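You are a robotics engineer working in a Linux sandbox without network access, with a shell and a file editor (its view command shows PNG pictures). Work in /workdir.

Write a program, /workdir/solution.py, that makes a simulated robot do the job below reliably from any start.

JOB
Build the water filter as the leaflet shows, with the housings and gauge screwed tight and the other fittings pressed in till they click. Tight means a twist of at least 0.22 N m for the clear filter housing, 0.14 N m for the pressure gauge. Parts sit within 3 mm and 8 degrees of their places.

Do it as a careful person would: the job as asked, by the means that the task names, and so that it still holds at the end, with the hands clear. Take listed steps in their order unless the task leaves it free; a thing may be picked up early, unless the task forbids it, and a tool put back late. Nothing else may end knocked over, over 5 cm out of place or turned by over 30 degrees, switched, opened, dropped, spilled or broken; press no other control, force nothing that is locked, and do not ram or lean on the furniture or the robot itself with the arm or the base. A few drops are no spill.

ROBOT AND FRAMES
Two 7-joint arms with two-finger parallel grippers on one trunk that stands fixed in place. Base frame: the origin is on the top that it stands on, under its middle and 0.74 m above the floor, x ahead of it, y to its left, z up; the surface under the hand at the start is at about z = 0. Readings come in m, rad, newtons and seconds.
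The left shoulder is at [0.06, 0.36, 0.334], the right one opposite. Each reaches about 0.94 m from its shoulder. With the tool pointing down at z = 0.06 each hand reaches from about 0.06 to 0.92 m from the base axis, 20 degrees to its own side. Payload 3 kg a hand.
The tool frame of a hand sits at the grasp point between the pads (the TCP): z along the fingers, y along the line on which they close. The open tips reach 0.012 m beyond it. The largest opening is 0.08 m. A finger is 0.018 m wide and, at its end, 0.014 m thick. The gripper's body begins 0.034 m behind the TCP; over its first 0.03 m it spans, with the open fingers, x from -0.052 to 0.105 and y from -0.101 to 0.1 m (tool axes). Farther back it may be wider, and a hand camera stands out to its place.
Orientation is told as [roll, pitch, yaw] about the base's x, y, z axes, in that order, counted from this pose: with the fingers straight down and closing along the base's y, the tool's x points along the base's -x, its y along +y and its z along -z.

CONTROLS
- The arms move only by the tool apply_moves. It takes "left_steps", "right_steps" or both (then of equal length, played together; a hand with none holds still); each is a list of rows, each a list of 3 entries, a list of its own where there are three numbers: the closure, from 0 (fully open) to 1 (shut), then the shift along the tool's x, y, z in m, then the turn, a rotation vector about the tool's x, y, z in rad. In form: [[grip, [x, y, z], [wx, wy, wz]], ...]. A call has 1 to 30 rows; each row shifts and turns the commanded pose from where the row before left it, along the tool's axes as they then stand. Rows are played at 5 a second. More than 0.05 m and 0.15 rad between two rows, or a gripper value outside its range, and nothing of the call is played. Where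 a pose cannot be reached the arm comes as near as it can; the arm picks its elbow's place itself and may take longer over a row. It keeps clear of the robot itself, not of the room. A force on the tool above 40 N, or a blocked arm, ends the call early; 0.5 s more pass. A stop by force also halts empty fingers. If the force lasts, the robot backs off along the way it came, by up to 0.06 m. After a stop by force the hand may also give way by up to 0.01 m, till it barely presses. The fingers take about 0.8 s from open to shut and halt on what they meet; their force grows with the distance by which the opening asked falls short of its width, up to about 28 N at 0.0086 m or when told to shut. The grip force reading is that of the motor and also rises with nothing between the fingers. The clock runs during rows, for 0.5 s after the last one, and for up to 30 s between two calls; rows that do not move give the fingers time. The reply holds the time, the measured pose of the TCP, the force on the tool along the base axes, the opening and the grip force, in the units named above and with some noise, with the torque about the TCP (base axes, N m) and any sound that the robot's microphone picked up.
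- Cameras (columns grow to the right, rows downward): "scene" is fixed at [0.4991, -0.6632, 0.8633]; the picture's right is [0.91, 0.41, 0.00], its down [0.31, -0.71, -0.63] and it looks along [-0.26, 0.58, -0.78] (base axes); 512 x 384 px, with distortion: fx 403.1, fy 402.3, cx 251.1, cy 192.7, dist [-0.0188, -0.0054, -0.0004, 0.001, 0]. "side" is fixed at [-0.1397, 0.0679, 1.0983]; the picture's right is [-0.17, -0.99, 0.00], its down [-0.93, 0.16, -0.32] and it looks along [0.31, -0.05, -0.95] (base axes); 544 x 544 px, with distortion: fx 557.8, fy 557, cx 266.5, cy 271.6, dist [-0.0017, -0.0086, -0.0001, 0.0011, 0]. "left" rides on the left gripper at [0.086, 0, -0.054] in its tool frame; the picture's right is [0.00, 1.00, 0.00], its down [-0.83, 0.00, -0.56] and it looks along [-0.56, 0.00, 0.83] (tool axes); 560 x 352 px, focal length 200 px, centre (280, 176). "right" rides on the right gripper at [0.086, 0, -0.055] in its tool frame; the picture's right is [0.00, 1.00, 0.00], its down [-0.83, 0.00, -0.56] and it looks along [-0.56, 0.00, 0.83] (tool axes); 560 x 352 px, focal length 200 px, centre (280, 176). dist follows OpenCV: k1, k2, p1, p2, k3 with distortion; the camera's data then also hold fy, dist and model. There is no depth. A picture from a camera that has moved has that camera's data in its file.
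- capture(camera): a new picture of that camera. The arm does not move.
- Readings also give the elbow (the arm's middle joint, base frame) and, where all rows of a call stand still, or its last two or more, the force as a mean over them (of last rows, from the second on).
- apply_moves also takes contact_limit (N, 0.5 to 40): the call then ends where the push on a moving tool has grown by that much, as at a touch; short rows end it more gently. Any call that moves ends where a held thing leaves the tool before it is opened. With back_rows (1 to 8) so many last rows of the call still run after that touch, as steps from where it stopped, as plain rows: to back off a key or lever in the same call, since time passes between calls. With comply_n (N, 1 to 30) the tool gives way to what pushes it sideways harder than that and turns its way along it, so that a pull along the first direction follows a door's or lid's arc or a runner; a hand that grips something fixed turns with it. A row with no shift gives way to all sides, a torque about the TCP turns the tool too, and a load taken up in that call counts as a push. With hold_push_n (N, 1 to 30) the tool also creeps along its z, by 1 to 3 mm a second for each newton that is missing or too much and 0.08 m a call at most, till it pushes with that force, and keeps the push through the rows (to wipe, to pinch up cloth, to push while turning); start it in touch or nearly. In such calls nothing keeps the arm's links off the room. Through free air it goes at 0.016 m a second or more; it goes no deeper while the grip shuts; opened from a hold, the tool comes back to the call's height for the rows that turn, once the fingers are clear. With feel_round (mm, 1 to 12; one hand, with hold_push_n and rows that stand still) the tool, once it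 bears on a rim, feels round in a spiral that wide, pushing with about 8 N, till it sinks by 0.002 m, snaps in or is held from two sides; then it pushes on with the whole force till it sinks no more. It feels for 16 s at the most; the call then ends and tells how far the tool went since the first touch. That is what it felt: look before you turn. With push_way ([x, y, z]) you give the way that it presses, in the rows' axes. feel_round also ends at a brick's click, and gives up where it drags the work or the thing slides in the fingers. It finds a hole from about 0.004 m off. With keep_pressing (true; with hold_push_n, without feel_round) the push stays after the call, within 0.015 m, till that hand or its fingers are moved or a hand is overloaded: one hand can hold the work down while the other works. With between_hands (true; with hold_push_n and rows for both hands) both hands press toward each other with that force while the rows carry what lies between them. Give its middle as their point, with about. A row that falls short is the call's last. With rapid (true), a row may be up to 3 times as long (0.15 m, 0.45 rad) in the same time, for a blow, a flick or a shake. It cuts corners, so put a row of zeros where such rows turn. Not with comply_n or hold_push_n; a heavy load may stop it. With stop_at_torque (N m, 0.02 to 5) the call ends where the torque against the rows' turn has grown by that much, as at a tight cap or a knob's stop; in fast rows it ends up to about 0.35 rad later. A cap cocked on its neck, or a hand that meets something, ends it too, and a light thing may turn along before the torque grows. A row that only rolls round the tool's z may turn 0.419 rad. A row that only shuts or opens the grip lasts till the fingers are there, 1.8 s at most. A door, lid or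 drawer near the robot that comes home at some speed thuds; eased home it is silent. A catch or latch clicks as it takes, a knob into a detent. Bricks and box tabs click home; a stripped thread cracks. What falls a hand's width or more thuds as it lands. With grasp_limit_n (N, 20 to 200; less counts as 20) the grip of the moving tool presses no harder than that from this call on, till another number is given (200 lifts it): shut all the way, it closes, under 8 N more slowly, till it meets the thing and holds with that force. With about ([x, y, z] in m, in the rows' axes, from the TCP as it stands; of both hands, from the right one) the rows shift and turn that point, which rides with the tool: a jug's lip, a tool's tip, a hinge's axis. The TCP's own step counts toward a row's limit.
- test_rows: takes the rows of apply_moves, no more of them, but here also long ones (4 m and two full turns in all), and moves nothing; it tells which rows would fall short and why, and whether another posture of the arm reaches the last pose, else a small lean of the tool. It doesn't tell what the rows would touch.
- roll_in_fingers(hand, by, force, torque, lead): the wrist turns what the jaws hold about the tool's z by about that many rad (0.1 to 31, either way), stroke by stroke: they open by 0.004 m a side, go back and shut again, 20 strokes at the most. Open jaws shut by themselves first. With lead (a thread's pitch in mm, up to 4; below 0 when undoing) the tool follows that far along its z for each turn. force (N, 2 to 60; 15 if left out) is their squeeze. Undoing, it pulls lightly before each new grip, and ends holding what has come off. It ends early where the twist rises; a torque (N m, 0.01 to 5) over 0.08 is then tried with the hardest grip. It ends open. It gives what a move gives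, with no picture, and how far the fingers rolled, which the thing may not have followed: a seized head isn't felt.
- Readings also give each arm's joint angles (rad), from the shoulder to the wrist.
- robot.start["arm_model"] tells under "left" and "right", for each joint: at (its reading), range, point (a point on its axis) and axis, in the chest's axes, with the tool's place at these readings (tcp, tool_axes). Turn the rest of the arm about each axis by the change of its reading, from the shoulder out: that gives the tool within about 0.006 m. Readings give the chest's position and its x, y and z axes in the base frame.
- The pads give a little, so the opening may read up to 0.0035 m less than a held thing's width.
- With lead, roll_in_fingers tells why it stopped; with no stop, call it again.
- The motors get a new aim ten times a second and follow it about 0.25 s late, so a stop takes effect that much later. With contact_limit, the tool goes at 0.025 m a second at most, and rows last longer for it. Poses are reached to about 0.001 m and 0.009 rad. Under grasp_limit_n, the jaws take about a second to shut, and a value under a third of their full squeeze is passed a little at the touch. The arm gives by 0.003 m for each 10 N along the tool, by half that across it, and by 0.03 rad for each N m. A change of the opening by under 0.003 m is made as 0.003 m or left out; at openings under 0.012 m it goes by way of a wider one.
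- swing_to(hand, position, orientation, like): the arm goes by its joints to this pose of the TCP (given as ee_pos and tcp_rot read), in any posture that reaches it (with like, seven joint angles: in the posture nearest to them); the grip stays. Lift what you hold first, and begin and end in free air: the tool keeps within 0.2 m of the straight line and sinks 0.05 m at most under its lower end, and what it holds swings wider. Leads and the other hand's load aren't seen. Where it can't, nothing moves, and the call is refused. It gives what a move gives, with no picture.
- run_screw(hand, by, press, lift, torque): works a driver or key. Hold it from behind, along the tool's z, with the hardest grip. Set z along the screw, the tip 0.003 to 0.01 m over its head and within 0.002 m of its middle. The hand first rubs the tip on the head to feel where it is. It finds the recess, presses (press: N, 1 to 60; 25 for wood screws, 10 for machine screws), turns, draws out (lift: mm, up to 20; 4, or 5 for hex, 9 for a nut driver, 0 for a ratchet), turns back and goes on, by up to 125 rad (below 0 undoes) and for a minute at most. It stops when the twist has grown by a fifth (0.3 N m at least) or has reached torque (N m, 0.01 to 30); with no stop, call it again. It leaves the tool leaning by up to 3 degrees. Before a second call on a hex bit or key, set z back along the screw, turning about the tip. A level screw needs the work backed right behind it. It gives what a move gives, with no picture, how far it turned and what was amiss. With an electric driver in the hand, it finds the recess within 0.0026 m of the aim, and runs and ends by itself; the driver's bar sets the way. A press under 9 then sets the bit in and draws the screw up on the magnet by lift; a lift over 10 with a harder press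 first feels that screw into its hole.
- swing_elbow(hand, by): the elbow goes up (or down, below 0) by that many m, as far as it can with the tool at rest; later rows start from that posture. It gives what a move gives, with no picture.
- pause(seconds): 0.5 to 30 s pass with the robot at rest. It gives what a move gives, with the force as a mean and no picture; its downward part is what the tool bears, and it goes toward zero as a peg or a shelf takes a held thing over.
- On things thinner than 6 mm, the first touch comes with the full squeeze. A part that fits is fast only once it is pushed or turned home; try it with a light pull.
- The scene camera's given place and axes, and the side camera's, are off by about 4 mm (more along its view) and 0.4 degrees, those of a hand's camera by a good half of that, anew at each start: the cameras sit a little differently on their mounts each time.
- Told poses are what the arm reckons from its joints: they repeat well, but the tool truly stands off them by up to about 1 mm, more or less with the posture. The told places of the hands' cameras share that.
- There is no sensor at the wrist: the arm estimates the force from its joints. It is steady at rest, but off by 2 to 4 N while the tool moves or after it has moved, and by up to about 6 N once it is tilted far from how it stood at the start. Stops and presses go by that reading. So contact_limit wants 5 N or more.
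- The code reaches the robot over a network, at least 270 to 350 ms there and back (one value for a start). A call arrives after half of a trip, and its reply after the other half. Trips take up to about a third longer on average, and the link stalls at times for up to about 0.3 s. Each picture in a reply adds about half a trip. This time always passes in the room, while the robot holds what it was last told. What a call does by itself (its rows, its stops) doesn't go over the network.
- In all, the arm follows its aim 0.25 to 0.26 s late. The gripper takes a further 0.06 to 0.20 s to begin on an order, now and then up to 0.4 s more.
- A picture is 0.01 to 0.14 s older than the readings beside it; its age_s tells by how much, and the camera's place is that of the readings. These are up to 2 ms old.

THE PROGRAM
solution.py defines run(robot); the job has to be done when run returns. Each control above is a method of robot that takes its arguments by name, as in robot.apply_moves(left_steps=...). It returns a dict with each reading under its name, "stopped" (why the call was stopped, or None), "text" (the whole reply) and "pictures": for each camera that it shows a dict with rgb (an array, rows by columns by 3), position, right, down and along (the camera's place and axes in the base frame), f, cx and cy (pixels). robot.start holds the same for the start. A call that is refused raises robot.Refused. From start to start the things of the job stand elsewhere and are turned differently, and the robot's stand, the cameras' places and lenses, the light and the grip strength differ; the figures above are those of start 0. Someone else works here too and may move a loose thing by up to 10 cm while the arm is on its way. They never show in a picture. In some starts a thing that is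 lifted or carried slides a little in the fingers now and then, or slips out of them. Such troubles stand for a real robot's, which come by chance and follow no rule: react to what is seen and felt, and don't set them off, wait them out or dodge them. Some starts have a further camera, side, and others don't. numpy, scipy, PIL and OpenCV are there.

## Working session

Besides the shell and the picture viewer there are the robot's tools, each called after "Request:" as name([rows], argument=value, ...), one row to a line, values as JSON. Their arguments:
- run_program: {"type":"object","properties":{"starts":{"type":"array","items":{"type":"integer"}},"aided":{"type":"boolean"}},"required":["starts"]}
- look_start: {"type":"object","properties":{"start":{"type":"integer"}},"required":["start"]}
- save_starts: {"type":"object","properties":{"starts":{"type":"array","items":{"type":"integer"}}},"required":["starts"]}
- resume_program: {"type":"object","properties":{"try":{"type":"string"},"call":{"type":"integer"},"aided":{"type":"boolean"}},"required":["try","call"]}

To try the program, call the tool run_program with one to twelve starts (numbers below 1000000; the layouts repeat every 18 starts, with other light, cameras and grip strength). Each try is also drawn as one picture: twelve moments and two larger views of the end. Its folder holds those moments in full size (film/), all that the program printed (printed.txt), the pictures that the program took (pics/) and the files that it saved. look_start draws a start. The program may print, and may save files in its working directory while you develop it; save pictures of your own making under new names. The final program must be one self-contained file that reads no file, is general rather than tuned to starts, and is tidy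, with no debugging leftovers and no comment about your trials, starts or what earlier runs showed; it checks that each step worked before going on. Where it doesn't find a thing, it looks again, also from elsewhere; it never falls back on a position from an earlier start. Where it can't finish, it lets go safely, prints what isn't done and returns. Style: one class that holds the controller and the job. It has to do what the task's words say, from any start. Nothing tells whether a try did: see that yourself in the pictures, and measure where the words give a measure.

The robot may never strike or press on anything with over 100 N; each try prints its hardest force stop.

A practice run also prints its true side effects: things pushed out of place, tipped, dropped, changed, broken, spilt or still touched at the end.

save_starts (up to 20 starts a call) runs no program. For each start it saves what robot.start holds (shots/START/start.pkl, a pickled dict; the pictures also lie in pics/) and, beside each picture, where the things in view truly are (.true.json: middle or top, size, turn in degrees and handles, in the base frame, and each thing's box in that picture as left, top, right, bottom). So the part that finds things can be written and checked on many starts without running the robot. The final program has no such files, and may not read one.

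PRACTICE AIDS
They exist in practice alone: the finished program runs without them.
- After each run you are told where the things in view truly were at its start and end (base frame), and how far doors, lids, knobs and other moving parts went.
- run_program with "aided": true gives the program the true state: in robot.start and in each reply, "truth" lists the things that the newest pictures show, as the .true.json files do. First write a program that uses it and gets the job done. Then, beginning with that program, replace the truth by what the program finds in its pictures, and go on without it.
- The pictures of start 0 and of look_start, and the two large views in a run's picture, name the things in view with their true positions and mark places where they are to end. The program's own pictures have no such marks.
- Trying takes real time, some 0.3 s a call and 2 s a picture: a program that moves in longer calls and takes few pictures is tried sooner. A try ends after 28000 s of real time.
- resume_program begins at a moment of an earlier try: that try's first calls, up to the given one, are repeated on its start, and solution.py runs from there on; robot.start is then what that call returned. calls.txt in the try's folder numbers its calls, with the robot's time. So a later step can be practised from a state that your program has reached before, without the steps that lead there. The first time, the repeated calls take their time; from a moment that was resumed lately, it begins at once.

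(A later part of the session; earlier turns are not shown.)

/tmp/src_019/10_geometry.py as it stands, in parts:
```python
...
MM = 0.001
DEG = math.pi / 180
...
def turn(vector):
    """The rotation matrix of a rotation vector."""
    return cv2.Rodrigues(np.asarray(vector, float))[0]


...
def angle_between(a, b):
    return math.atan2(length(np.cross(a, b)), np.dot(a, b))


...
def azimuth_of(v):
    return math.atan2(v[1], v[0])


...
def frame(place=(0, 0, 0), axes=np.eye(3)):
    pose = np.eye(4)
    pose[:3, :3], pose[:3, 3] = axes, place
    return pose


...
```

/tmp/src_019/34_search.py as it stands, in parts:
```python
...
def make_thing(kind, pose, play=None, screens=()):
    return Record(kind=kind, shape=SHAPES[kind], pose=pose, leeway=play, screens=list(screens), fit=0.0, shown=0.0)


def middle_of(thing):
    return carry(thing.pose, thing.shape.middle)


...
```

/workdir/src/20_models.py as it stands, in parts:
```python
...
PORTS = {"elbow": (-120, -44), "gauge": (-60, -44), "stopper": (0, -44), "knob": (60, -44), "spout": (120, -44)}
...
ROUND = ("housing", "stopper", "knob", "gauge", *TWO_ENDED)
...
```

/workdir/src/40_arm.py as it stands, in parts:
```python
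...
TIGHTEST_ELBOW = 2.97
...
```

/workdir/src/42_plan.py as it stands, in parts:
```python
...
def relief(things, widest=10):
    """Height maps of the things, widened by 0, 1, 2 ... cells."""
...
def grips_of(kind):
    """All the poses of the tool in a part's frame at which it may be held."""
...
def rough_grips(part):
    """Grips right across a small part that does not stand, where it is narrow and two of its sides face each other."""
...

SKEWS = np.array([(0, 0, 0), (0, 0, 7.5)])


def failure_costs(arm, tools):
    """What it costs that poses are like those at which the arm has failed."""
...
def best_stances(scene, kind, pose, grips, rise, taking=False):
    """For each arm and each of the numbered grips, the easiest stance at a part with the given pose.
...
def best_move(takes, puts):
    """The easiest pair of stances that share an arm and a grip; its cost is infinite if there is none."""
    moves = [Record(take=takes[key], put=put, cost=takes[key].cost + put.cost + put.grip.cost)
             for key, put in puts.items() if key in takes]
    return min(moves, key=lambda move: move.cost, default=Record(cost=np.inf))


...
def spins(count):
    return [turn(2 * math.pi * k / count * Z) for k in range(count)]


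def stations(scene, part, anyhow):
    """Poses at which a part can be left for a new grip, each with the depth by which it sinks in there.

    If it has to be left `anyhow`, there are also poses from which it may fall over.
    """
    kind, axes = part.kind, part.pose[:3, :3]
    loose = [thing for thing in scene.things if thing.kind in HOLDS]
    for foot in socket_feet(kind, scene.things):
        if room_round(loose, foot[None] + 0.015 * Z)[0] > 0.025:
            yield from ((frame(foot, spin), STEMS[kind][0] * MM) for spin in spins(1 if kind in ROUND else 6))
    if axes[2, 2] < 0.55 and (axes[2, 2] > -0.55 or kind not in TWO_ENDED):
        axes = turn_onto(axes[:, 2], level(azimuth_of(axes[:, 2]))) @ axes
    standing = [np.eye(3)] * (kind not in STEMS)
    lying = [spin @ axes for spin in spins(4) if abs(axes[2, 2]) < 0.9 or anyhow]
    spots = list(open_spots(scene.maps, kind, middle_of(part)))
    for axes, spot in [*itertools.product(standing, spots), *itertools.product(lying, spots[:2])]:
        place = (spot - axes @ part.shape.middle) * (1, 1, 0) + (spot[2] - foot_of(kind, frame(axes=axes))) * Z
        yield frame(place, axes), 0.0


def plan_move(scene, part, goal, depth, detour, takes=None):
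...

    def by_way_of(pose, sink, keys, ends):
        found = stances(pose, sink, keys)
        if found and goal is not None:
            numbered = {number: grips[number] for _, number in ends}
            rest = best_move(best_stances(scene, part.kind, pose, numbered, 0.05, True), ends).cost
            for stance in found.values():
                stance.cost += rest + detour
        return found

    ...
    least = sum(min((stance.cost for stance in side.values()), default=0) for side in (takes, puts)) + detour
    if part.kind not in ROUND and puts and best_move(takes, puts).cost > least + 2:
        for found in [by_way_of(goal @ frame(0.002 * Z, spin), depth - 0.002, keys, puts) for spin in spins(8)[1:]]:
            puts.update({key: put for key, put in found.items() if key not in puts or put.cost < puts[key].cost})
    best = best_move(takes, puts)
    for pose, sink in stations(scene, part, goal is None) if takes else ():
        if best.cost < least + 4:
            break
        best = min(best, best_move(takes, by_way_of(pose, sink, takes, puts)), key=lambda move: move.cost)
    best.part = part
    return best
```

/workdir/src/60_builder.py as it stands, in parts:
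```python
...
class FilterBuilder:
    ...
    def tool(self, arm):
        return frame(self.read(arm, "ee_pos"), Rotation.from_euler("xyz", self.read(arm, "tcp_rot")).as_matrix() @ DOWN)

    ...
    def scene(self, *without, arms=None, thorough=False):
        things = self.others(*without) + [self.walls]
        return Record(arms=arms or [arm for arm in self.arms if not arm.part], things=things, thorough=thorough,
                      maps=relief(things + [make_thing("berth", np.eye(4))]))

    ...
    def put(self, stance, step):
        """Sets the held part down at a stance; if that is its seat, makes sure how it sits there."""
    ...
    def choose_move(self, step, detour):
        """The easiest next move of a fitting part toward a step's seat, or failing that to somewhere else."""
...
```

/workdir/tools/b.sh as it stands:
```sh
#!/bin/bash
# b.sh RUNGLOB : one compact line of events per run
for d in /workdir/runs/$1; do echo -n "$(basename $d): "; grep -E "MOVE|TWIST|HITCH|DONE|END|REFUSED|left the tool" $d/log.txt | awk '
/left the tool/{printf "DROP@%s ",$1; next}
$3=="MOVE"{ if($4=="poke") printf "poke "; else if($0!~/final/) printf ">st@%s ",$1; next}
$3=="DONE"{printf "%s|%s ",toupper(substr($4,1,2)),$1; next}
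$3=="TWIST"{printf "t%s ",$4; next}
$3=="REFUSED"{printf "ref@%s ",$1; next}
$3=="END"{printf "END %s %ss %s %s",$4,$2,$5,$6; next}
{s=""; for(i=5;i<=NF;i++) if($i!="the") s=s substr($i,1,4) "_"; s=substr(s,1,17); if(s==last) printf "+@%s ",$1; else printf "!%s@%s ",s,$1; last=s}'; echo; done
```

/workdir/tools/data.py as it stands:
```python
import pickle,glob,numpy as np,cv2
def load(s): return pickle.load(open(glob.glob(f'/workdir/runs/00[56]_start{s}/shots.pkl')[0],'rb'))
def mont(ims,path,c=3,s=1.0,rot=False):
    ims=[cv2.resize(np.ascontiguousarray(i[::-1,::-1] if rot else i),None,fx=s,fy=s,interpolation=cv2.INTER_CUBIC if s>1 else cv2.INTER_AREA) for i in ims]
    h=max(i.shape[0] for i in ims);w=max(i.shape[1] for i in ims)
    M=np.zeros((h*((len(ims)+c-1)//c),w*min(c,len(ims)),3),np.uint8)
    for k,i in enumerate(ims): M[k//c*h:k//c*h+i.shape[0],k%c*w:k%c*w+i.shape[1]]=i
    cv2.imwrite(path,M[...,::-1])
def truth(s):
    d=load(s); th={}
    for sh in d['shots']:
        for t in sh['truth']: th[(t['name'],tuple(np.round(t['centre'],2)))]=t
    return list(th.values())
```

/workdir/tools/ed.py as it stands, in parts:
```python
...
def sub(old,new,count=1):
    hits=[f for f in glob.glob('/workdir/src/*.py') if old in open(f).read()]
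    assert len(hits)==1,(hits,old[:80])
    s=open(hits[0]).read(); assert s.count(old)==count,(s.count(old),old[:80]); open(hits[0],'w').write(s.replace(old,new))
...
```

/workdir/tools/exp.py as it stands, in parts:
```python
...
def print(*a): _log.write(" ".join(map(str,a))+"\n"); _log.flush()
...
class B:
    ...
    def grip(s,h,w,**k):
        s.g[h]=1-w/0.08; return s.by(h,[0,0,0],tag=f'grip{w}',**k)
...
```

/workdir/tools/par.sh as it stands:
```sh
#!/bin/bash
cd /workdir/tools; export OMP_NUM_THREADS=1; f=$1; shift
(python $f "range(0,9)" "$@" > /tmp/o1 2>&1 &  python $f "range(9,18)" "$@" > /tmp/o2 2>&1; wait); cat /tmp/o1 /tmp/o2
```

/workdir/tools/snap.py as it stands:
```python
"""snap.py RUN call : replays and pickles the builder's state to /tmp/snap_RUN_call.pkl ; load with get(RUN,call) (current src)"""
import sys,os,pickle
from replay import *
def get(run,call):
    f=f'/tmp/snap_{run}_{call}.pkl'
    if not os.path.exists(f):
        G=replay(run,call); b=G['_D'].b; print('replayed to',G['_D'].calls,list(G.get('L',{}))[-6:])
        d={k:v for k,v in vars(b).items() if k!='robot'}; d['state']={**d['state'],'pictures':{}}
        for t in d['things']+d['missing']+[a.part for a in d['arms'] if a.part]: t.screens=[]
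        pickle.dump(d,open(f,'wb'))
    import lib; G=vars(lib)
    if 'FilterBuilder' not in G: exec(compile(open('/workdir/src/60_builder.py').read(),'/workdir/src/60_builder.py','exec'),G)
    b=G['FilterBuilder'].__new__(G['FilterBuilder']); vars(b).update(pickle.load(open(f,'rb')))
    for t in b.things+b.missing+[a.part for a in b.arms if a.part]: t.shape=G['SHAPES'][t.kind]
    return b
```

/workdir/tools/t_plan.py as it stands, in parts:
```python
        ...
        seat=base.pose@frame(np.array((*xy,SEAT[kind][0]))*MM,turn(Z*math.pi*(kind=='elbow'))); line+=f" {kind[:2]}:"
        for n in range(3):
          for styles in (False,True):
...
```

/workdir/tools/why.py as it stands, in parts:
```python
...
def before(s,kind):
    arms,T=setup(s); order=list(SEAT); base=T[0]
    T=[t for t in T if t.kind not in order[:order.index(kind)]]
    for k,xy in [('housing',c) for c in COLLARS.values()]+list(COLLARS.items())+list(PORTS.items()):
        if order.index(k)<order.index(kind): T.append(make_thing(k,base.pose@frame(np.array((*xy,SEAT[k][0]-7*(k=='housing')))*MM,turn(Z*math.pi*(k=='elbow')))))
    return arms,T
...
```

```bash
cd /workdir; time tools/par.sh t_plan.py
```

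```text
0 21s  ri: ri:R45/45=11*~ ri:R45/45=16*~ cr: bl: gr: ho: ho: ho: el:XXXXX ga:R51/0=12S>L30/30=4 st:R30/30=8 kn:L7/0=14*>R15/75=8 sp:
1 32s  ri: ri: ri:R30/30=7~ cr: bl: gr: ho: ho: ho:L12/0=9>L15/75=5 el:L30/60=13*S>L30/30=3 ga: st: kn: sp:
2 17s  ri: ri:R30/30=6 ri:R30/30=7~ cr: bl: gr: ho: ho: ho: el:L45/45=19*~S>L45/45=3 ga: st: kn: sp:
3 25s  ri: ri:R30/30=7~ ri:R30/30=7~ cr: bl: gr: ho: ho: ho:R30/90=17*~ el:L24/66=18*S>R10/10=6 ga: st: kn: sp:
4 19s  ri: ri:R30/30=8~ ri:L45/45=8~ cr: bl: gr: ho: ho: ho: el:L25/66=19*S>R10/10=6 ga: st: kn: sp:
5 18s  ri: ri: ri: cr: bl: gr: ho: ho:L0/0=9~P>L15/75=5 ho:XXXXX el:L30/60=11S>L25/25=3 ga: st: kn: sp:
6 35s  ri:L45/45=8~ ri:L45/45=9~ ri:R15/15=11*~ cr: bl: gr: ho: ho:L0/90=7~ ho:L15/90=8~ el:L30/60=15*S>R15/15=7* ga: st: kn: sp:
7 28s  ri: ri: ri:R30/30=6 cr: bl: gr: ho: ho: ho: el:L0/0=15*>L30/60=12*S>R25/25=3 ga: st: kn: sp:
8 15s  ri: ri: ri: cr: bl: gr: ho: ho: ho:R30/30=10~P>L45/45=5 el:L9/60=10S>L20/20=4 ga: st: kn: sp:
9 34s  ri: ri:R30/30=7~ ri:R30/30=8~ cr: bl: gr: ho: ho: ho: el:R0/0=23*>L30/60=14*S>R36/36=4 ga: st: kn:L38/60=10*~ sp:
10 25s  ri: ri:L30/30=7~ ri:R45/45=9~ cr: bl: gr: ho: ho: ho:L21/75=8 el:L12/78=14*P>L15/15=8 ga: st: kn:R50/75=13*~ sp:
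11 19s  ri: ri: ri:R30/30=7~ cr: bl: gr: ho: ho: ho: el:L31/60=16*~S>L30/30=5 ga: st: kn: sp:
12 21s  ri: ri: ri: cr: bl: gr: ho: ho: ho: el:L31/60=16*~S>R25/25=2 ga: st:R9/75=8 kn: sp:
13 21s  ri: ri:L45/45=9~ ri:R45/45=10*~ cr: bl: gr: ho: ho: ho: el:L24/66=15*S>L30/30=5 ga: st: kn: sp:
14 20s  ri: ri: ri: cr: bl: gr: ho: ho: ho: el:L31/60=13*~S>R25/25=2 ga: st: kn: sp:
15 27s  ri: ri: ri:R30/30=7~ cr: bl: gr: ho: ho: ho: el:R30/60=13*S>L45/45=5 ga: st: kn: sp:
16 13s  ri: ri:R30/30=7~ ri:L30/30=7~ cr: bl: gr: ho: ho: ho: el:L30/60=10S>R30/30=2 ga: st: kn: sp:
17 37s  ri: ri: ri:R30/30=7~ cr: bl: gr: ho: ho:L0/0=8P>R15/75=5 ho:L0/0=8~P>L15/75=5 el:L27/66=15*S>L45/45=4 ga: st: kn: sp:
real	3m38.899s
user	7m3.032s
sys	0m2.377s
```

```bash
cd /workdir; ls runs | tr '\n' ' '; echo; tools/b.sh "019*"; cat tools/why.py; cat src/40_arm.py
```

```text
002_start3 003_start3 004_start4 005_start0 005_start1 005_start2 005_start3 005_start4 005_start5 005_start6 005_start7 005_start8 006_start10 006_start11 006_start12 006_start13 006_start14 006_start15 006_start16 006_start17 006_start9 007_start7 008_start25 008_start43 008_start61 008_start7 008_start79 009_start0 009_start1 009_start19 009_start25 009_start37 009_start55 009_start7 010_start19 010_start37 010_start55 011_start8 012_start0 012_start18 012_start36 013_start1 013_start7 014_start1 014_start19 014_start25 014_start43 014_start7 015_start1 016_start1 017_start1 018_start1 018_start12 018_start13 018_start15 018_start16 018_start2 018_start7 018_start8 019_start0 019_start10 019_start11 019_start14 019_start17 019_start3 019_start4 019_start5 019_start6 019_start9 
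019_start0: DROP@37 !ring_slip_out_of_@37 poke RI|73 !ther_is_no_free_w@76 ref@77 !arm_did_not_get_t@78 RI|95 !ther_is_no_way_to@95 END 2 195.5s cpu38 real425
019_start10: poke poke RI|65 RI|83 RI|100 CR|117 BL|134 GR|150 t0.42 HO|189 t0.36 t0.69 HO|233 t0.35 t0.53 HO|273 >st@273 !stop_is_not_wher_@296 !elbo_is_not_wher_@303 EL|326 !gaug_is_not_wher_@333 >st@359 >st@375 >st@393 >st@408 >st@423 >st@438 >st@453 >st@468 !gaug_need_anot_st@481 >st@481 >st@488 >st@504 >st@519 >st@534 >st@549 >st@564 >st@579 >st@594 END 10 1500.4s cpu397 real2824
019_start11: poke RI|54 !ring_need_anot_st@70 RI|78 !fing_did_not_get_@87 !ring_need_anot_st@109 RI|117 CR|134 BL|151 GR|167 t0.33 t0.40 HO|213 t0.24 t0.67 HO|258 t0.35 t0.60 HO|303 >st@303 !fing_did_not_get_@312 >st@321 DROP@331 !elbo_slip_out_of_@331 >st@340 DROP@350 +@350 >st@358 !elbo_need_anot_st@370 >st@370 !stop_is_not_wher_@382 !elbo_is_not_wher_@389 EL|414 t0.71 GA|481 !stop_need_anot_st@493 !stop_did_not_go_i@502 +@512 ST|523 KN|540 SP|557 END 14 1319.1s cpu107 real2773
019_start14: !fing_did_not_get_@37 +@53 poke RI|86 +@96 RI|121 RI|138 CR|155 BL|171 GR|189 t0.53 HO|229 t0.71 HO|268 !hous_is_not_wher_@289 t0.50 HO|319 >st@319 >st@335 !elbo_is_not_wher_@340 >st@347 !grey_boar_is_not_@360 >st@369 !stop_is_not_wher_@372 >st@379 DROP@381 !elbo_slip_out_of_@381 >st@389 EL|423 t0.76 GA|490 !stop_need_anot_st@502 !stop_did_not_go_i@511 +@520 +@530 >st@530 !fing_did_not_get_@547 ref@580 ST|588 KN|605 SP|621 END 14 1441.1s cpu144 real3074
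019_start17: RI|45 !fing_did_not_get_@54 poke RI|87 RI|105 CR|122 BL|140 GR|156 t0.61 HO|197 >st@197 t0.64 HO|261 >st@261 t0.82 HO|318 >st@318 !elbo_need_anot_st@332 >st@332 !elbo_did_not_go_i@341 >st@341 !stop_is_not_wher_@344 >st@350 DROP@354 !elbo_slip_out_of_@354 >st@363 !stop_is_not_wher_@366 >st@373 !elbo_is_not_wher_@378 >st@386 ref@396 +@408 >st@415 !stop_is_not_wher_@418 >st@426 !grey_boar_is_not_@439 >st@445 EL|473 t0.74 GA|537 !stop_need_anot_st@549 ST|559 KN|576 SP|594 END 14 1373.2s cpu188 real2851
019_start3: poke RI|54 !fing_did_not_get_@65 poke RI|99 +@109 +@126 DROP@144 !ring_slip_out_of_@144 RI|169 CR|187 BL|205 GR|221 t0.57 HO|257 t0.70 HO|297 t0.48 HO|338 >st@338 ref@347 EL|376 t1.04 GA|440 !stop_need_anot_st@454 ST|463 KN|481 SP|500 END 14 1112.2s cpu88 real2342
019_start4: ref@39 poke RI|56 poke poke RI|93 RI|112 !ther_is_no_free_w@121 +@121 CR|129 BL|144 GR|160 DROP@171 !hous_slip_out_of_@171 t0.59 HO|220 t0.56 HO|259 !hous_is_not_wher_@276 t0.51 HO|308 >st@308 !elbo_need_anot_st@320 >st@320 EL|349 t0.84 GA|427 ST|445 KN|462 SP|480 END 14 1119.6s cpu80 real2435
019_start5: RI|45 RI|62 poke poke poke RI|108 CR|126 BL|144 GR|160 t0.61 HO|195 >st@195 t0.49 HO|252 poke !hous_is_not_wher_@259 >st@269 t0.32 t0.41 HO|334 >st@334 !elbo_need_anot_st@346 >st@346 EL|371 t0.82 GA|446 ST|465 KN|482 SP|514 END 14 1157.1s cpu96 real2522
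019_start6: poke RI|54 poke RI|81 !fing_did_not_get_@92 poke RI|125 CR|144 BL|160 GR|176 t0.55 HO|214 t0.56 HO|256 DROP@267 !hous_slip_out_of_@267 ref@287 t0.59 HO|322 poke !base_is_not_wher_@329 >st@338 ref@349 EL|377 t0.44 GA|442 ST|461 KN|478 SP|496 END 14 1196.2s cpu97 real2528
019_start9: RI|45 poke RI|71 poke RI|99 CR|119 BL|135 GR|152 t0.58 HO|193 t0.36 t0.83 HO|237 t0.44 HO|273 >st@273 >st@291 EL|327 t0.96 GA|404 !stop_need_anot_st@416 ST|424 >st@424 KN|461 SP|479 END 14 1126.9s cpu91 real2414
"""why.py layouts kind n : clearances (hand/other, hand/own, shut fingers, open fingers, fingers/own) and reach costs, at the part and at its seat"""
from t_plan import *
def before(s,kind):
    arms,T=setup(s); order=list(SEAT); base=T[0]
    T=[t for t in T if t.kind not in order[:order.index(kind)]]
    for k,xy in [('housing',c) for c in COLLARS.values()]+list(COLLARS.items())+list(PORTS.items()):
        if order.index(k)<order.index(kind): T.append(make_thing(k,base.pose@frame(np.array((*xy,SEAT[k][0]-7*(k=='housing')))*MM,turn(Z*math.pi*(k=='elbow')))))
    return arms,T
def why(arms,O,part,n):
    kind=part.kind; maps=relief(O+[make_thing('berth',np.eye(4))]); own=relief([part],2); rows=[]
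    print(kind,'at',middle_of(part)*1000,'up',part.pose[2,:3],'foot',round(foot_of(kind,part.pose)*1000,1))
    for n_,g in enumerate(grips_of(kind)+rough_grips(part)):
        tools=alike_poses(kind,part.pose)@g.pose; tools=tools[(tools[:,2,2]<.1)&(abs(tools[:,2,1])<.6)]
        if not len(tools): continue
        f=finger_points(g.width+2*MM*g.gaps[-1])
        R=np.array([headroom([maps[2]],tools,HAND_POINTS)[0]-.0021,headroom([own[2]],tools,HAND_POINTS)[0]-.003,headroom([maps[1]],tools,finger_points(g.width))[0],headroom([maps[1]],tools,f)[0],headroom([own[1]],tools,finger_points(g.width+2*MM*g.gaps[0]))[0]]).T*1000
        C=np.array([reach_costs(a.chain,tools,.05,O,a.idle_twin,True)[0] for a in arms]).T
        rows+=[(r.min(),n_,'w%.0f'%(g.width*1e3),tilt(t),round(azimuth_of(-t[:3,2])/DEG),round(t[2,1],2),r.round(1),c.round(1)) for r,t,c in zip(R,tools,C)]
    rows.sort(key=lambda r:-r[0])
    for r in rows[:1]+[r for r in rows if np.isfinite(r[-1]).any()][:n]: print('    ',*r[1:])
if __name__=='__main__':
    kind,n=sys.argv[2],int(sys.argv[3])
    for s in eval(sys.argv[1]):
        arms,T=before(s,kind); print('layout',s)
        for part in [t for t in T if t.kind==kind and (len(sys.argv)<5 or eval(sys.argv[4])(t))]: why(arms,[t for t in T if t is not part],part,n)
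        if kind in PORTS: why(arms,[t for t in T if t.kind!=kind],make_thing(kind,T[0].pose@frame(np.array((*PORTS[kind],SEAT[kind][0]))*MM,turn(Z*math.pi*(kind=='elbow')))),n)


# ------------------------------------------------------------- kinematics

EASY_POSTURE = np.array([0, 0.1, 0, 2.3, 0, 0.7, 0])
TIGHTEST_ELBOW = 2.97
# The ways in which the wrist may be bent and the elbow swung out, the usual ones first.
POSTURE_STYLES = ((1, 0), (-1, 0), (1, -0.7), (1, 0.7), (-1, -0.7), (-1, 0.7), (1, -1.15), (1, 1.15))


def make_chain(model, chest):
    """The fixed steps between an arm's joints, each of which turns about its own z."""
    steps, before = [], inverse(chest)
    for point, axis, at in zip(model["point"], model["axis"], model["at"]):
        joint = frame(point, turn_onto(Z, unit(axis)))
        steps.append(inverse(before) @ joint @ frame(axes=turn(-at * Z)))
        before = joint
    tool = frame(model["tcp"], Rotation.from_matrix(np.transpose(model["tool_axes"])).as_matrix())
    low, high = np.transpose(model["range"]) + [[0.1], [-0.1]]
    low[3], high[3] = 0.85, TIGHTEST_ELBOW
    return Record(steps=steps, tip=inverse(before) @ tool, low=low, high=high, shoulder=(steps[0] @ steps[1])[:3, 3])


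def joint_frames(chain, postures):
    """For each posture, the frames of the seven joints and of the tool."""
    postures = np.atleast_2d(postures)
    spins = np.tile(np.eye(4), postures.shape + (1, 1))
    spins[..., 0, 0] = spins[..., 1, 1] = np.cos(postures)
    spins[..., 1, 0] = np.sin(postures)
    spins[..., 0, 1] = -spins[..., 1, 0]
    frames = [chain.steps[0] @ spins[:, 0]]
    for k in range(1, 7):
        frames.append(frames[-1] @ chain.steps[k] @ spins[:, k])
    return np.stack(frames + [frames[-1] @ chain.tip], 1)


def follow(chain, postures, goals, rounds=3, ease=0.0):
    """The postures that reach the goals by the least joint motion, as the arm's own control does; nan if none.

    With `ease`, the elbow also settles toward standing upright over the line from shoulder to wrist.
    """
    postures = np.array(postures, float, ndmin=2)
    live = np.isfinite(postures).all(1)
    angles, goals = postures[live], np.reshape(goals, (-1, 4, 4))[live]
    for left in range(rounds * live.any(), 0, -1):
        frames = joint_frames(chain, angles)
        axes, tool = frames[:, :7, :3, 2], frames[:, 7]
        rates = np.concatenate([np.cross(axes, tool[:, None, :3, 3] - frames[:, :7, :3, 3]), axes], 2)
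        spin = Rotation.from_matrix(goals[:, :3, :3] @ tool[:, :3, :3].transpose(0, 2, 1)).as_rotvec()
        error = np.hstack([goals[:, :3, 3] - tool[:, :3, 3], spin])
        drift = -ease * (left > 2) * angles * (0, 0, 1, 0, 0, 0, 0)
        wanted = error - np.einsum("nji,nj->ni", rates, drift)
        push = np.linalg.solve(rates.transpose(0, 2, 1) @ rates + 1e-5 * np.eye(6), wanted[..., None])
        step = drift + (rates @ push)[..., 0]
        size = np.abs(step).max(1, keepdims=True)
        angles = angles + step / np.maximum(1, size / 0.5)
        reached = (size[:, 0] < 0.02) & np.all((chain.low - 0.03 < angles) & (angles < chain.high + 0.03), 1)
        postures[live] = np.where(reached[:, None], angles, np.nan)
    return postures


def postures_for(chain, goals, bend=1, swivel=0.0):
    """Postures that reach the goals with the wrist bent one way (1) or the other (-1); nan if none."""
    def aim(joint, have, want):
        frames = joint_frames(chain, postures)
        axis = frames[:, joint, :3, 2]
        have, want = np.cross(axis, have(frames)), np.cross(axis, want)
        postures[:, joint] += np.arctan2(np.sum(np.cross(have, want) * axis, 1), np.sum(have * want, 1))

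    folds = np.linspace(3.0, 0.5, 26)
    spans = joint_frames(chain, np.outer(folds, np.eye(7)[3]))[:, 4, :3, 3] - chain.shoulder
    wrist = goals[:, :3, 3] - 0.207 * goals[:, :3, 2] - chain.shoulder
    postures = np.tile(EASY_POSTURE * (1, 1, 1, 1, 1, bend, 1) + swivel * np.eye(7)[2], (len(goals), 1))
    offset = -0.088 * wrist * (1, 1, 0) / np.linalg.norm(wrist[:, :2], axis=1, keepdims=True)
    for _ in range(2):
        postures[:, 3] = np.interp(np.linalg.norm(wrist + offset, axis=1), np.linalg.norm(spans, axis=1), folds)
        for joint in (0, 1):
            aim(joint, lambda frames: frames[:, 4, :3, 3] - chain.shoulder, wrist + offset)
        for joint in (4, 5) if bend > 0 else (5,):
            aim(joint, lambda frames: frames[:, 7, :3, 2], goals[:, :3, 2])
        frames = joint_frames(chain, postures)
        offset = frames[:, 4, :3, 3] - frames[:, 7, :3, 3] + 0.207 * frames[:, 7, :3, 2]
    aim(6, lambda frames: frames[:, 7, :3, 0], goals[:, :3, 0])
    middle = (chain.low + chain.high) / 2
    return follow(chain, wrap(postures - middle) + middle, goals, 7, ease=float(not swivel))


def posture_costs(chain, postures):
    """How awkward postures are; inf beyond the joints' ranges."""
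    spare = np.minimum(postures - chain.low, chain.high - postures)
    costs = np.sum(np.exp(-spare.clip(0) / (0.2, 0.2, 0.2, 0.05, 0.3, 0.12, 0.2)), 1) * 2 + 0.15 * postures[:, 4] ** 2
    return np.where(np.all(spare > 0, 1), costs + 0.8 * postures[:, 2] ** 2, np.inf)


ARM_RADII = np.array([80, 85, 75, 70, 65, 55, 55, 60]) * MM


def arm_balls(frames):
    """Centres of balls that cover an arm from the upper arm to the last joint."""
    upper, elbow, wrist, tool = (frames[:, k, :3, 3] for k in (2, 3, 4, 7))
    forearm, side, pointing = (frames[:, k, :3, 2] for k in (4, 5, 7))
    back = forearm * np.sign(np.sum(forearm * (elbow - wrist), 1, keepdims=True))
    return np.stack([upper, elbow, wrist + 0.27 * back, wrist + 0.14 * back, wrist, wrist + 0.07 * side,
                     wrist - 0.07 * side, tool - 0.207 * pointing], 1)


def arm_thing(chain, posture):
    """An arm at rest as an obstacle for the other one, with the berth that the robot keeps round it."""
    frames = joint_frames(chain, posture)[0]
    joints = [chain.shoulder * (1, 1, 0), *frames[[1, 2, 3, 4], :3, 3], carry(frames[7], -0.207 * Z), frames[6, :3, 3]]
    axles = [(carry(frames[k], -0.08 * Z), carry(frames[k], 0.08 * Z)) for k in (1, 3)]
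    links = [rod((a + 0.07 * unit(a - b)) / MM, (b + 0.07 * unit(b - a)) / MM, 100, rims="")
             for a, b in [*zip(joints, joints[1:]), *axles]]
    hand = block((-75, -125, -130), (135, 125, 35), within=frames[7], edges=False)
    return Record(kind="arm", shape=make_shape(links, [hand], 1.0), pose=np.eye(4))
```

```bash
cd /workdir/tools; export OMP_NUM_THREADS=1; python why.py "[0]" elbow 8; cat top.py | head -20
```

```text
layout 0
elbow at [283.63 367.56  16.54] up [-0.07 -1.   -0.  ] foot 8.0
     48 w37 15 -28 -0.0 [36.4 31.6  5.2  5.2 13.2] [inf 0.9]
     48 w37 15 -28 -0.0 [36.4 31.6  5.2  5.2 13.2] [inf 0.9]
     50 w37 15 152 -0.0 [19.7 29.8  5.2  5.2 13.2] [3.5 inf]
     94 w37 15 152 0.0 [19.7 29.4  5.2  5.2 13.2] [3.5 inf]
     96 w37 15 -28 0.0 [39.9 32.1  5.2  5.2 13.2] [inf 1.2]
     98 w37 45 -28 0.0 [11.6 18.7  5.2  5.2 13.2] [0.1 0.4]
     47 w37 30 -28 -0.0 [ 9.2 16.3  5.2  5.2 13.2] [1.1 0.3]
     97 w37 30 -28 0.0 [29.2 36.3  5.2  5.2 13.2] [0.5 0.3]
     130 w39 49 60 -0.0 [12.1 11.2  2.6  2.6 10.6] [0.2 inf]
elbow at [ 79.1  -65.5   55.15] up [0. 0. 1.] foot 35.7
     9 w37 30 -95 0.0 [64.  38.4 15.1 27.7 61.7] [inf inf]
     11 w37 20 -95 0.0 [37.7 31.6 14.8 27.7 61.7] [2.3 inf]
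     69 w37 20 -95 0.0 [20.5 32.2 14.8 27.7 61.7] [2.3 inf]
     12 w37 15 -95 0.0 [36.3 31.8 14.6 27.7 61.7] [ 2. inf]
     13 w37 10 -95 0.0 [34.2 31.6 14.4 27.7 61.7] [ 2. inf]
     68 w37 15 -95 0.0 [13.5 32.2 14.6 27.7 61.7] [ 2. inf]
     67 w37 10 -95 0.0 [ 9.7 31.9 14.4 27.7 61.7] [ 2. inf]
     3 w37 15 -95 0.0 [28.3 23.8  6.6 19.7 53.7] [1.9 inf]
     4 w37 0 -180 0.0 [22.6 22.1  6.  19.7 53.7] [1.8 inf]
import sys
from lib import *
COL={**PAL,None:(200,200,200),'steel':(160,160,190)}
def topview(things,k=420,extra=()):
    im=np.full((int(.85*k),int(1.2*k),3),(90,60,30),np.uint8)
    P=[];C=[]
    for kind,pose in things:
        sk=SK.setdefault(kind,None) or skin(SHAPES[kind],int(300+60000*SHAPES[kind].reach**1.2)); SK[kind]=sk
        P.append(carry(pose,sk.points)); C+=[COL[c] for c in sk.colours]
    for p,c in extra: P.append(p); C+=[c]*len(p)
    P=np.vstack(P); C=np.array(C); o=np.argsort(P[:,2]); P=P[o]; C=C[o]
    r=((.8-P[:,0])*k).astype(int); c=((.6-P[:,1])*k).astype(int); ok=(r>=0)&(r<im.shape[0]-1)&(c>=0)&(c<im.shape[1]-1)
    for a in (0,1):
        for b in (0,1): im[r[ok]+a,c[ok]+b]=C[ok]
    return im
SK={}
if __name__=='__main__':
    ims=[]
    for s in eval(sys.argv[1]):
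        im=topview(pickle.load(open(f'/workdir/view/found{s}.pkl','rb'))+[('robot',np.eye(4))]); cv2.putText(im,str(s),(5,25),0,.9,(255,255,0),2); ims.append(im)
```

View /workdir/start0/pics/000_side.png

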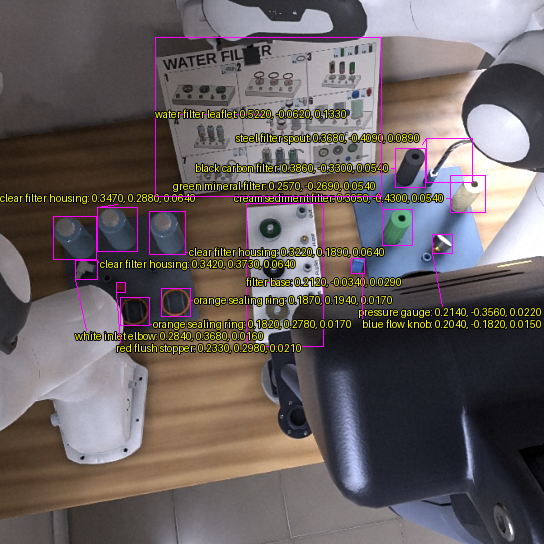

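```bash
cd /workdir/tools; export OMP_NUM_THREADS=1; cat > /tmp/a.py <<'E'
from why import *
arms,T=before(0,'elbow'); part=[t for t in T if t.kind=='elbow'][0]; O=[t for t in T if t is not part]
sc=Record(arms=arms,things=O,maps=relief(O+[make_thing('berth',np.eye(4))]),thorough=True)
seat=T[0].pose@frame(np.array((*PORTS['elbow'],35.7))*MM,turn(Z*math.pi))
grips=dict(enumerate(grips_of('elbow')+rough_grips(part)))
takes=best_stances(sc,'elbow',part.pose,grips,.05,True); puts=best_stances(sc,'elbow',seat,grips,.052)
print('takes',sorted((k[0][0],k[1],round(v.cost,1)) for k,v in takes.items()))
print('puts',sorted((k[0][0],k[1],round(v.cost,1)) for k,v in puts.items()))
for pose,sink in stations(sc,part,False):
    a=best_stances(sc,'elbow',pose,grips,sink+.04); b=best_stances(sc,'elbow',pose,grips,.05,True)
    print((pose[:3,3]*1000).round(),round(azimuth_of(pose[:3,0])/DEG),sink,round(best_move(takes,a).cost,1),round(best_move(b,puts).cost,1),len(a),sum(k[0]=='left' for k in a))
print([(t.kind,(middle_of(t)*1000).round()) for t in O])
E
python < /tmp/a.py
```

```text
takes [('l', 33, np.float64(5.4)), ('l', 34, np.float64(5.2)), ('l', 35, np.float64(6.0)), ('l', 47, np.float64(4.6)), ('l', 50, np.float64(4.2)), ('l', 75, np.float64(5.0)), ('l', 76, np.float64(3.2)), ('l', 77, np.float64(2.1)), ('l', 78, np.float64(1.9)), ('l', 79, np.float64(2.1)), ('l', 80, np.float64(5.1)), ('l', 94, np.float64(4.9)), ('l', 97, np.float64(2.1)), ('l', 98, np.float64(1.6)), ('l', 126, np.float64(3.2)), ('l', 129, np.float64(1.7)), ('l', 130, np.float64(1.2)), ('l', 132, np.float64(6.3)), ('l', 136, np.float64(5.7)), ('l', 139, np.float64(5.6)), ('l', 142, np.float64(5.0)), ('l', 143, np.float64(7.6)), ('l', 145, np.float64(10.8)), ('l', 146, np.float64(4.9)), ('l', 149, np.float64(4.3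)), ('l', 157, np.float64(3.9)), ('l', 158, np.float64(2.2)), ('l', 161, np.float64(5.8)), ('l', 164, np.float64(2.2)), ('l', 165, np.float64(2.2)), ('r', 33, np.float64(4.6)), ('r', 34, np.float64(3.2)), ('r', 35, np.float64(2.9)), ('r', 36, np.float64(2.8)), ('r', 37, np.float64(3.0)), ('r', 38, np.float64(4.6)), ('r', 47, np.float64(3.8)), ('r', 48, np.float64(2.8)), ('r', 74, np.float64(2.9)), ('r', 75, np.float64(2.0)), ('r', 76, np.float64(1.8)), ('r', 77, np.float64(1.9)), ('r', 78, np.float64(2.1)), ('r', 79, np.float64(2.4)), ('r', 80, np.float64(5.5)), ('r', 96, np.float64(2.4)), ('r', 97, np.float64(1.9)), ('r', 98, np.float64(1.9)), ('r', 126, np.float64(4.4)), ('r', 132, np.float64(3.1)), ('r', 133, np.float64(2.3)), ('r', 134, np.float64(3.4)), ('r', 139, np.float64(4.6)), ('r', 140, np.float64(2.7)), ('r', 141, np.float64(4.7)), ('r', 149, np.float64(1.5)), ('r', 150, np.float64(2.0)), ('r', 155, np.float64(4.4)), ('r', 156, np.float64(2.8)), ('r', 157, np.float64(4.0)), ('r', 158, np.float64(2.4)), ('r', 163, np.float64(2.3)), ('r', 164, np.float64(1.9)), ('r', 165, np.float64(2.5))]
puts [('l', 3, np.float64(3.6)), ('l', 4, np.float64(8.6)), ('l', 11, np.float64(3.7)), ('l', 12, np.float64(3.6)), ('l', 13, np.float64(5.2)), ('l', 58, np.float64(4.8)), ('l', 67, np.float64(4.8)), ('l', 68, np.float64(2.9)), ('l', 69, np.float64(3.3))]
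[259. 324.  10.] 0 0.012 11.4 inf 51 19
[259. 324.  10.] 60 0.012 9.0 inf 42 20
[259. 324.  10.] 120 0.012 8.4 inf 26 16
[259. 324.  10.] 180 0.012 inf inf 23 9
[259. 324.  10.] -120 0.012 inf inf 29 13
[259. 324.  10.] -60 0.012 inf inf 30 16
[264. 230.  10.] 0 0.012 8.9 inf 60 22
[264. 230.  10.] 60 0.012 8.8 inf 66 26
[264. 230.  10.] 120 0.012 8.4 inf 59 25
[264. 230.  10.] 180 0.012 inf inf 60 19
[264. 230.  10.] -120 0.012 inf 7.3 62 24
[264. 230.  10.] -60 0.012 inf inf 69 25
[413. 320.   9.] -118 0.0 2.9 inf 100 60
[317. 146.   9.] -118 0.0 4.9 inf 60 29
[408. 289.   9.] -28 0.0 3.5 inf 78 54
[312. 115.   9.] -28 0.0 7.9 inf 5 4
[439. 284.   9.] 62 0.0 6.3 inf 39 21
[343. 110.   9.] 62 0.0 4.2 inf 33 17
[444. 315.   9.] 152 0.0 4.4 inf 40 24
[348. 141.   9.] 152 0.0 5.3 inf 71 39
[('base', array([212., -34.,  28.])), ('grey board', array([266., 283.,  11.])), ('blue board', array([ 277., -329.,   14.])), ('leaflet', array([521., -63., 131.])), ('stopper', array([233., 298.,  21.])), ('knob', array([ 203., -183.,   14.])), ('gauge', array([ 214., -355.,   22.])), ('spout', array([ 367., -408.,   85.])), ('robot', array([ -4.,   0., 516.])), ('walls', array([109., -99., 750.])), ('housing', array([129.,  -2.,  94.])), ('housing', array([214., -10.,  94.])), ('housing', array([300., -18.,  94.])), ('cream', array([129.,  -2.,  83.])), ('black', array([214., -10.,  83.])), ('green', array([300., -18.,  83.]))]
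```

```bash
cd /workdir/tools; export OMP_NUM_THREADS=1; cat ed.py; cat > /tmp/a.py <<'E'
from ed import *
sub("for spin in spins(1 if kind in ROUND else 6))","for spin in spins(1 if kind in ROUND else count))")
sub("""    kind, axes = part.kind, part.pose[:3, :3]
    loose""","""    kind, axes, count = part.kind, part.pose[:3, :3], 12 if scene.thorough else 6
    loose""")
sub("""                stance.cost += rest + detour
""","""                stance.cost += min(rest, beyond) + detour
""")
sub("    def by_way_of(pose, sink, keys, ends):","    def by_way_of(pose, sink, keys, ends, beyond=np.inf):")
sub("""        best = min(best, best_move(takes, by_way_of(pose, sink, takes, puts)), key=lambda move: move.cost)
""","""        found = by_way_of(pose, sink, takes, puts, FURTHER_REGRIPS if sink and puts else np.inf)
        best = min(best, best_move(takes, found), key=lambda move: move.cost)
""")
sub("""SKEWS = np.array([(0, 0, 0), (0, 0, 7.5)])
""","""SKEWS = np.array([(0, 0, 0), (0, 0, 7.5)])
# What it is taken to cost to get a part from a socket to its goal where one move does not do.
FURTHER_REGRIPS = 30
""")
E
python < /tmp/a.py; sed -i 's/for n in range(3):/for n in range(4):/' t_plan.py; python t_plan.py "[0]"
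```

```text
import glob
def sub(old,new,count=1):
    hits=[f for f in glob.glob('/workdir/src/*.py') if old in open(f).read()]
    assert len(hits)==1,(hits,old[:80])
    s=open(hits[0]).read(); assert s.count(old)==count,(s.count(old),old[:80]); open(hits[0],'w').write(s.replace(old,new))
def span(start,end,new):
    hits=[f for f in glob.glob('/workdir/src/[1-8]*.py') if start in open(f).read()]
    assert len(hits)==1,(hits,start)
    s=open(hits[0]).read(); a=s.index(start); b=s.index(end,a+len(start)) if end else len(s); open(hits[0],'w').write(s[:a]+new+s[b:])
0 24s  ri: ri:R45/45=11*~ ri:R45/45=16*~ cr: bl: gr: ho: ho: ho: el:L30/60=17*S>L15/15=7* ga:R51/0=12S>L30/30=4 st:R30/30=8 kn:L7/0=14*>R15/75=8 sp:
```

```bash
cd /workdir/tools; export OMP_NUM_THREADS=1; ls /tmp/snap_*; cat replay.py; cat > /tmp/a.py <<'E'
from snap import get
import lib,time
from lib import *
np.set_printoptions(suppress=True,precision=2,linewidth=200)
def st(s): return f"{s.arm.name} {(s.tool[:3,3]*1000).round()} tilt{angle_between(s.tool[:3,2],-Z)/DEG:.0f} op{s.opening*1000:.0f} c{s.cost:.1f}"
for run,call in (('019_start10',359),('019_start0',95),('019_start11',303)):
    b=get(run,call); step=next(s for s in b.steps if not s.done)
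    for arm in b.arms: arm.chain.high[3]=TIGHTEST_ELBOW
    b.nudge=lambda *a: print('nudge')
    for n in range(5):
        t=time.time()
        try: m=b.choose_move(step,2+2*n)
        except LookupError as e: print(e); break
        print(run,m.part.kind,'up',m.part.pose[2,:3],st(m.take),'->',st(m.put),m.put.final,m.put.part[2,:3],m.put.depth,'w%.0f'%(m.put.grip.width*1e3),'%.0fs'%(time.time()-t))
        if m.put.final: break
        m.part.pose=m.put.part
E
python < /tmp/a.py
```

```text
/tmp/snap_019_start0_95.pkl
/tmp/snap_019_start10_284.pkl
/tmp/snap_019_start10_286.pkl
/tmp/snap_019_start11_492.pkl
/tmp/snap_019_start11_496.pkl
"""replay.py RUN [src]: feeds a run's recorded replies to its solution (or to the current src); stops when calls differ"""
import sys,glob,pickle,cv2,numpy as np
class Done(BaseException): pass
def replies(run):
    import os; os.environ["START"]=run.split("start")[-1]
    d=glob.glob(f'/workdir/runs/{run}')[0]; out=[]
    with open(d+'/replies.pkl','rb') as f:
        try:
            while 1: out.append(pickle.load(f))
        except EOFError: pass
    return d,out
def dec(r): return {**r,'pictures':{c:{**p,'rgb':cv2.imdecode(p['rgb'],1)} for c,p in r['pictures'].items()}}
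class Fake:
    class Refused(Exception): pass
    def __init__(s,R,upto=1e9): s.R=R; s.k=0; s.start=dec(R[0][2]); s.upto=upto
    def __getattr__(s,name):
        def call(**k):
            s.k+=1
            if s.k>=len(s.R) or s.k>s.upto or s.R[s.k][0]!=name: raise Done(s.k)
            r=s.R[s.k][2]
            if isinstance(r,str): raise s.Refused(r)
            return dec(r)
        return call
def replay(run,upto=1e9,current=False):
    d,R=replies(run); G={'__name__':'sol'}
    if current:
        for f in sorted(glob.glob('/workdir/src/[1-9]*.py')): exec(compile(open(f).read(),f,'exec'),G)
    else: exec(compile(open(d+'/solution.py').read(),d+'/solution.py','exec'),G)
    try: G['run'](Fake(R,upto),False)
    except Done as e:
        tb=e.__traceback__; G['L']={}
        while tb: G['L'][tb.tb_frame.f_code.co_name]=tb.tb_frame.f_locals; tb=tb.tb_next
    return G
replayed to 360 ['take', 'approach', 'travel', 'park', 'swing', 'call']
019_start10 gauge up [ 0.  0. -1.] left [ 314. -323.   25.] tilt30 op56 c3.3 -> left [384. 296.  28.] tilt60 op56 c15.6 False [ 1.   0.3 -0. ] 0.0 w40 2s
019_start10 gauge up [ 1.   0.3 -0. ] right [374. 291.  28.] tilt15 op58 c1.1 -> right [324. -13.  68.] tilt75 op58 c3.0 True [0. 0. 1.] 0.0055 w40 1s
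019_start0 housing up [-0.  0.  1.] left [342. 373. 120.] tilt15 op49 c0.9 -> left [504. 290. 112.] tilt15 op49 c0.2 False [0. 0. 1.] 0.0 w31 2s
019_start0 ring up [-0. -0.  1.] left [198. 346.  31.] tilt55 op14 c5.8 -> left [326. -22.  70.] tilt55 op10 c3.5 True [0. 0. 1.] 0.0 w4 1s
replayed to 304 ['take', 'approach', 'travel', 'glide', 'play', 'call']
019_start11 elbow up [-0.  -1.  -0.1] left [358. 175.  24.] tilt15 op54 c0.3 -> left [442. 287.  24.] tilt11 op54 c31.6 False [-0. -1. -0.] 0.0 w38 5s
019_start11 elbow up [-0. -1. -0.] left [450. 293.  25.] tilt30 op55 c2.6 -> left [366. 314.  45.] tilt60 op55 c10.5 False [0. 0. 1.] 0.012 w37 9s
019_start11 elbow up [0. 0. 1.] right [362. 321.  49.] tilt10 op55 c0.7 -> right [480. -63.  75.] tilt10 op55 c2.9 True [0. 0. 1.] 0.012 w37 0s
```

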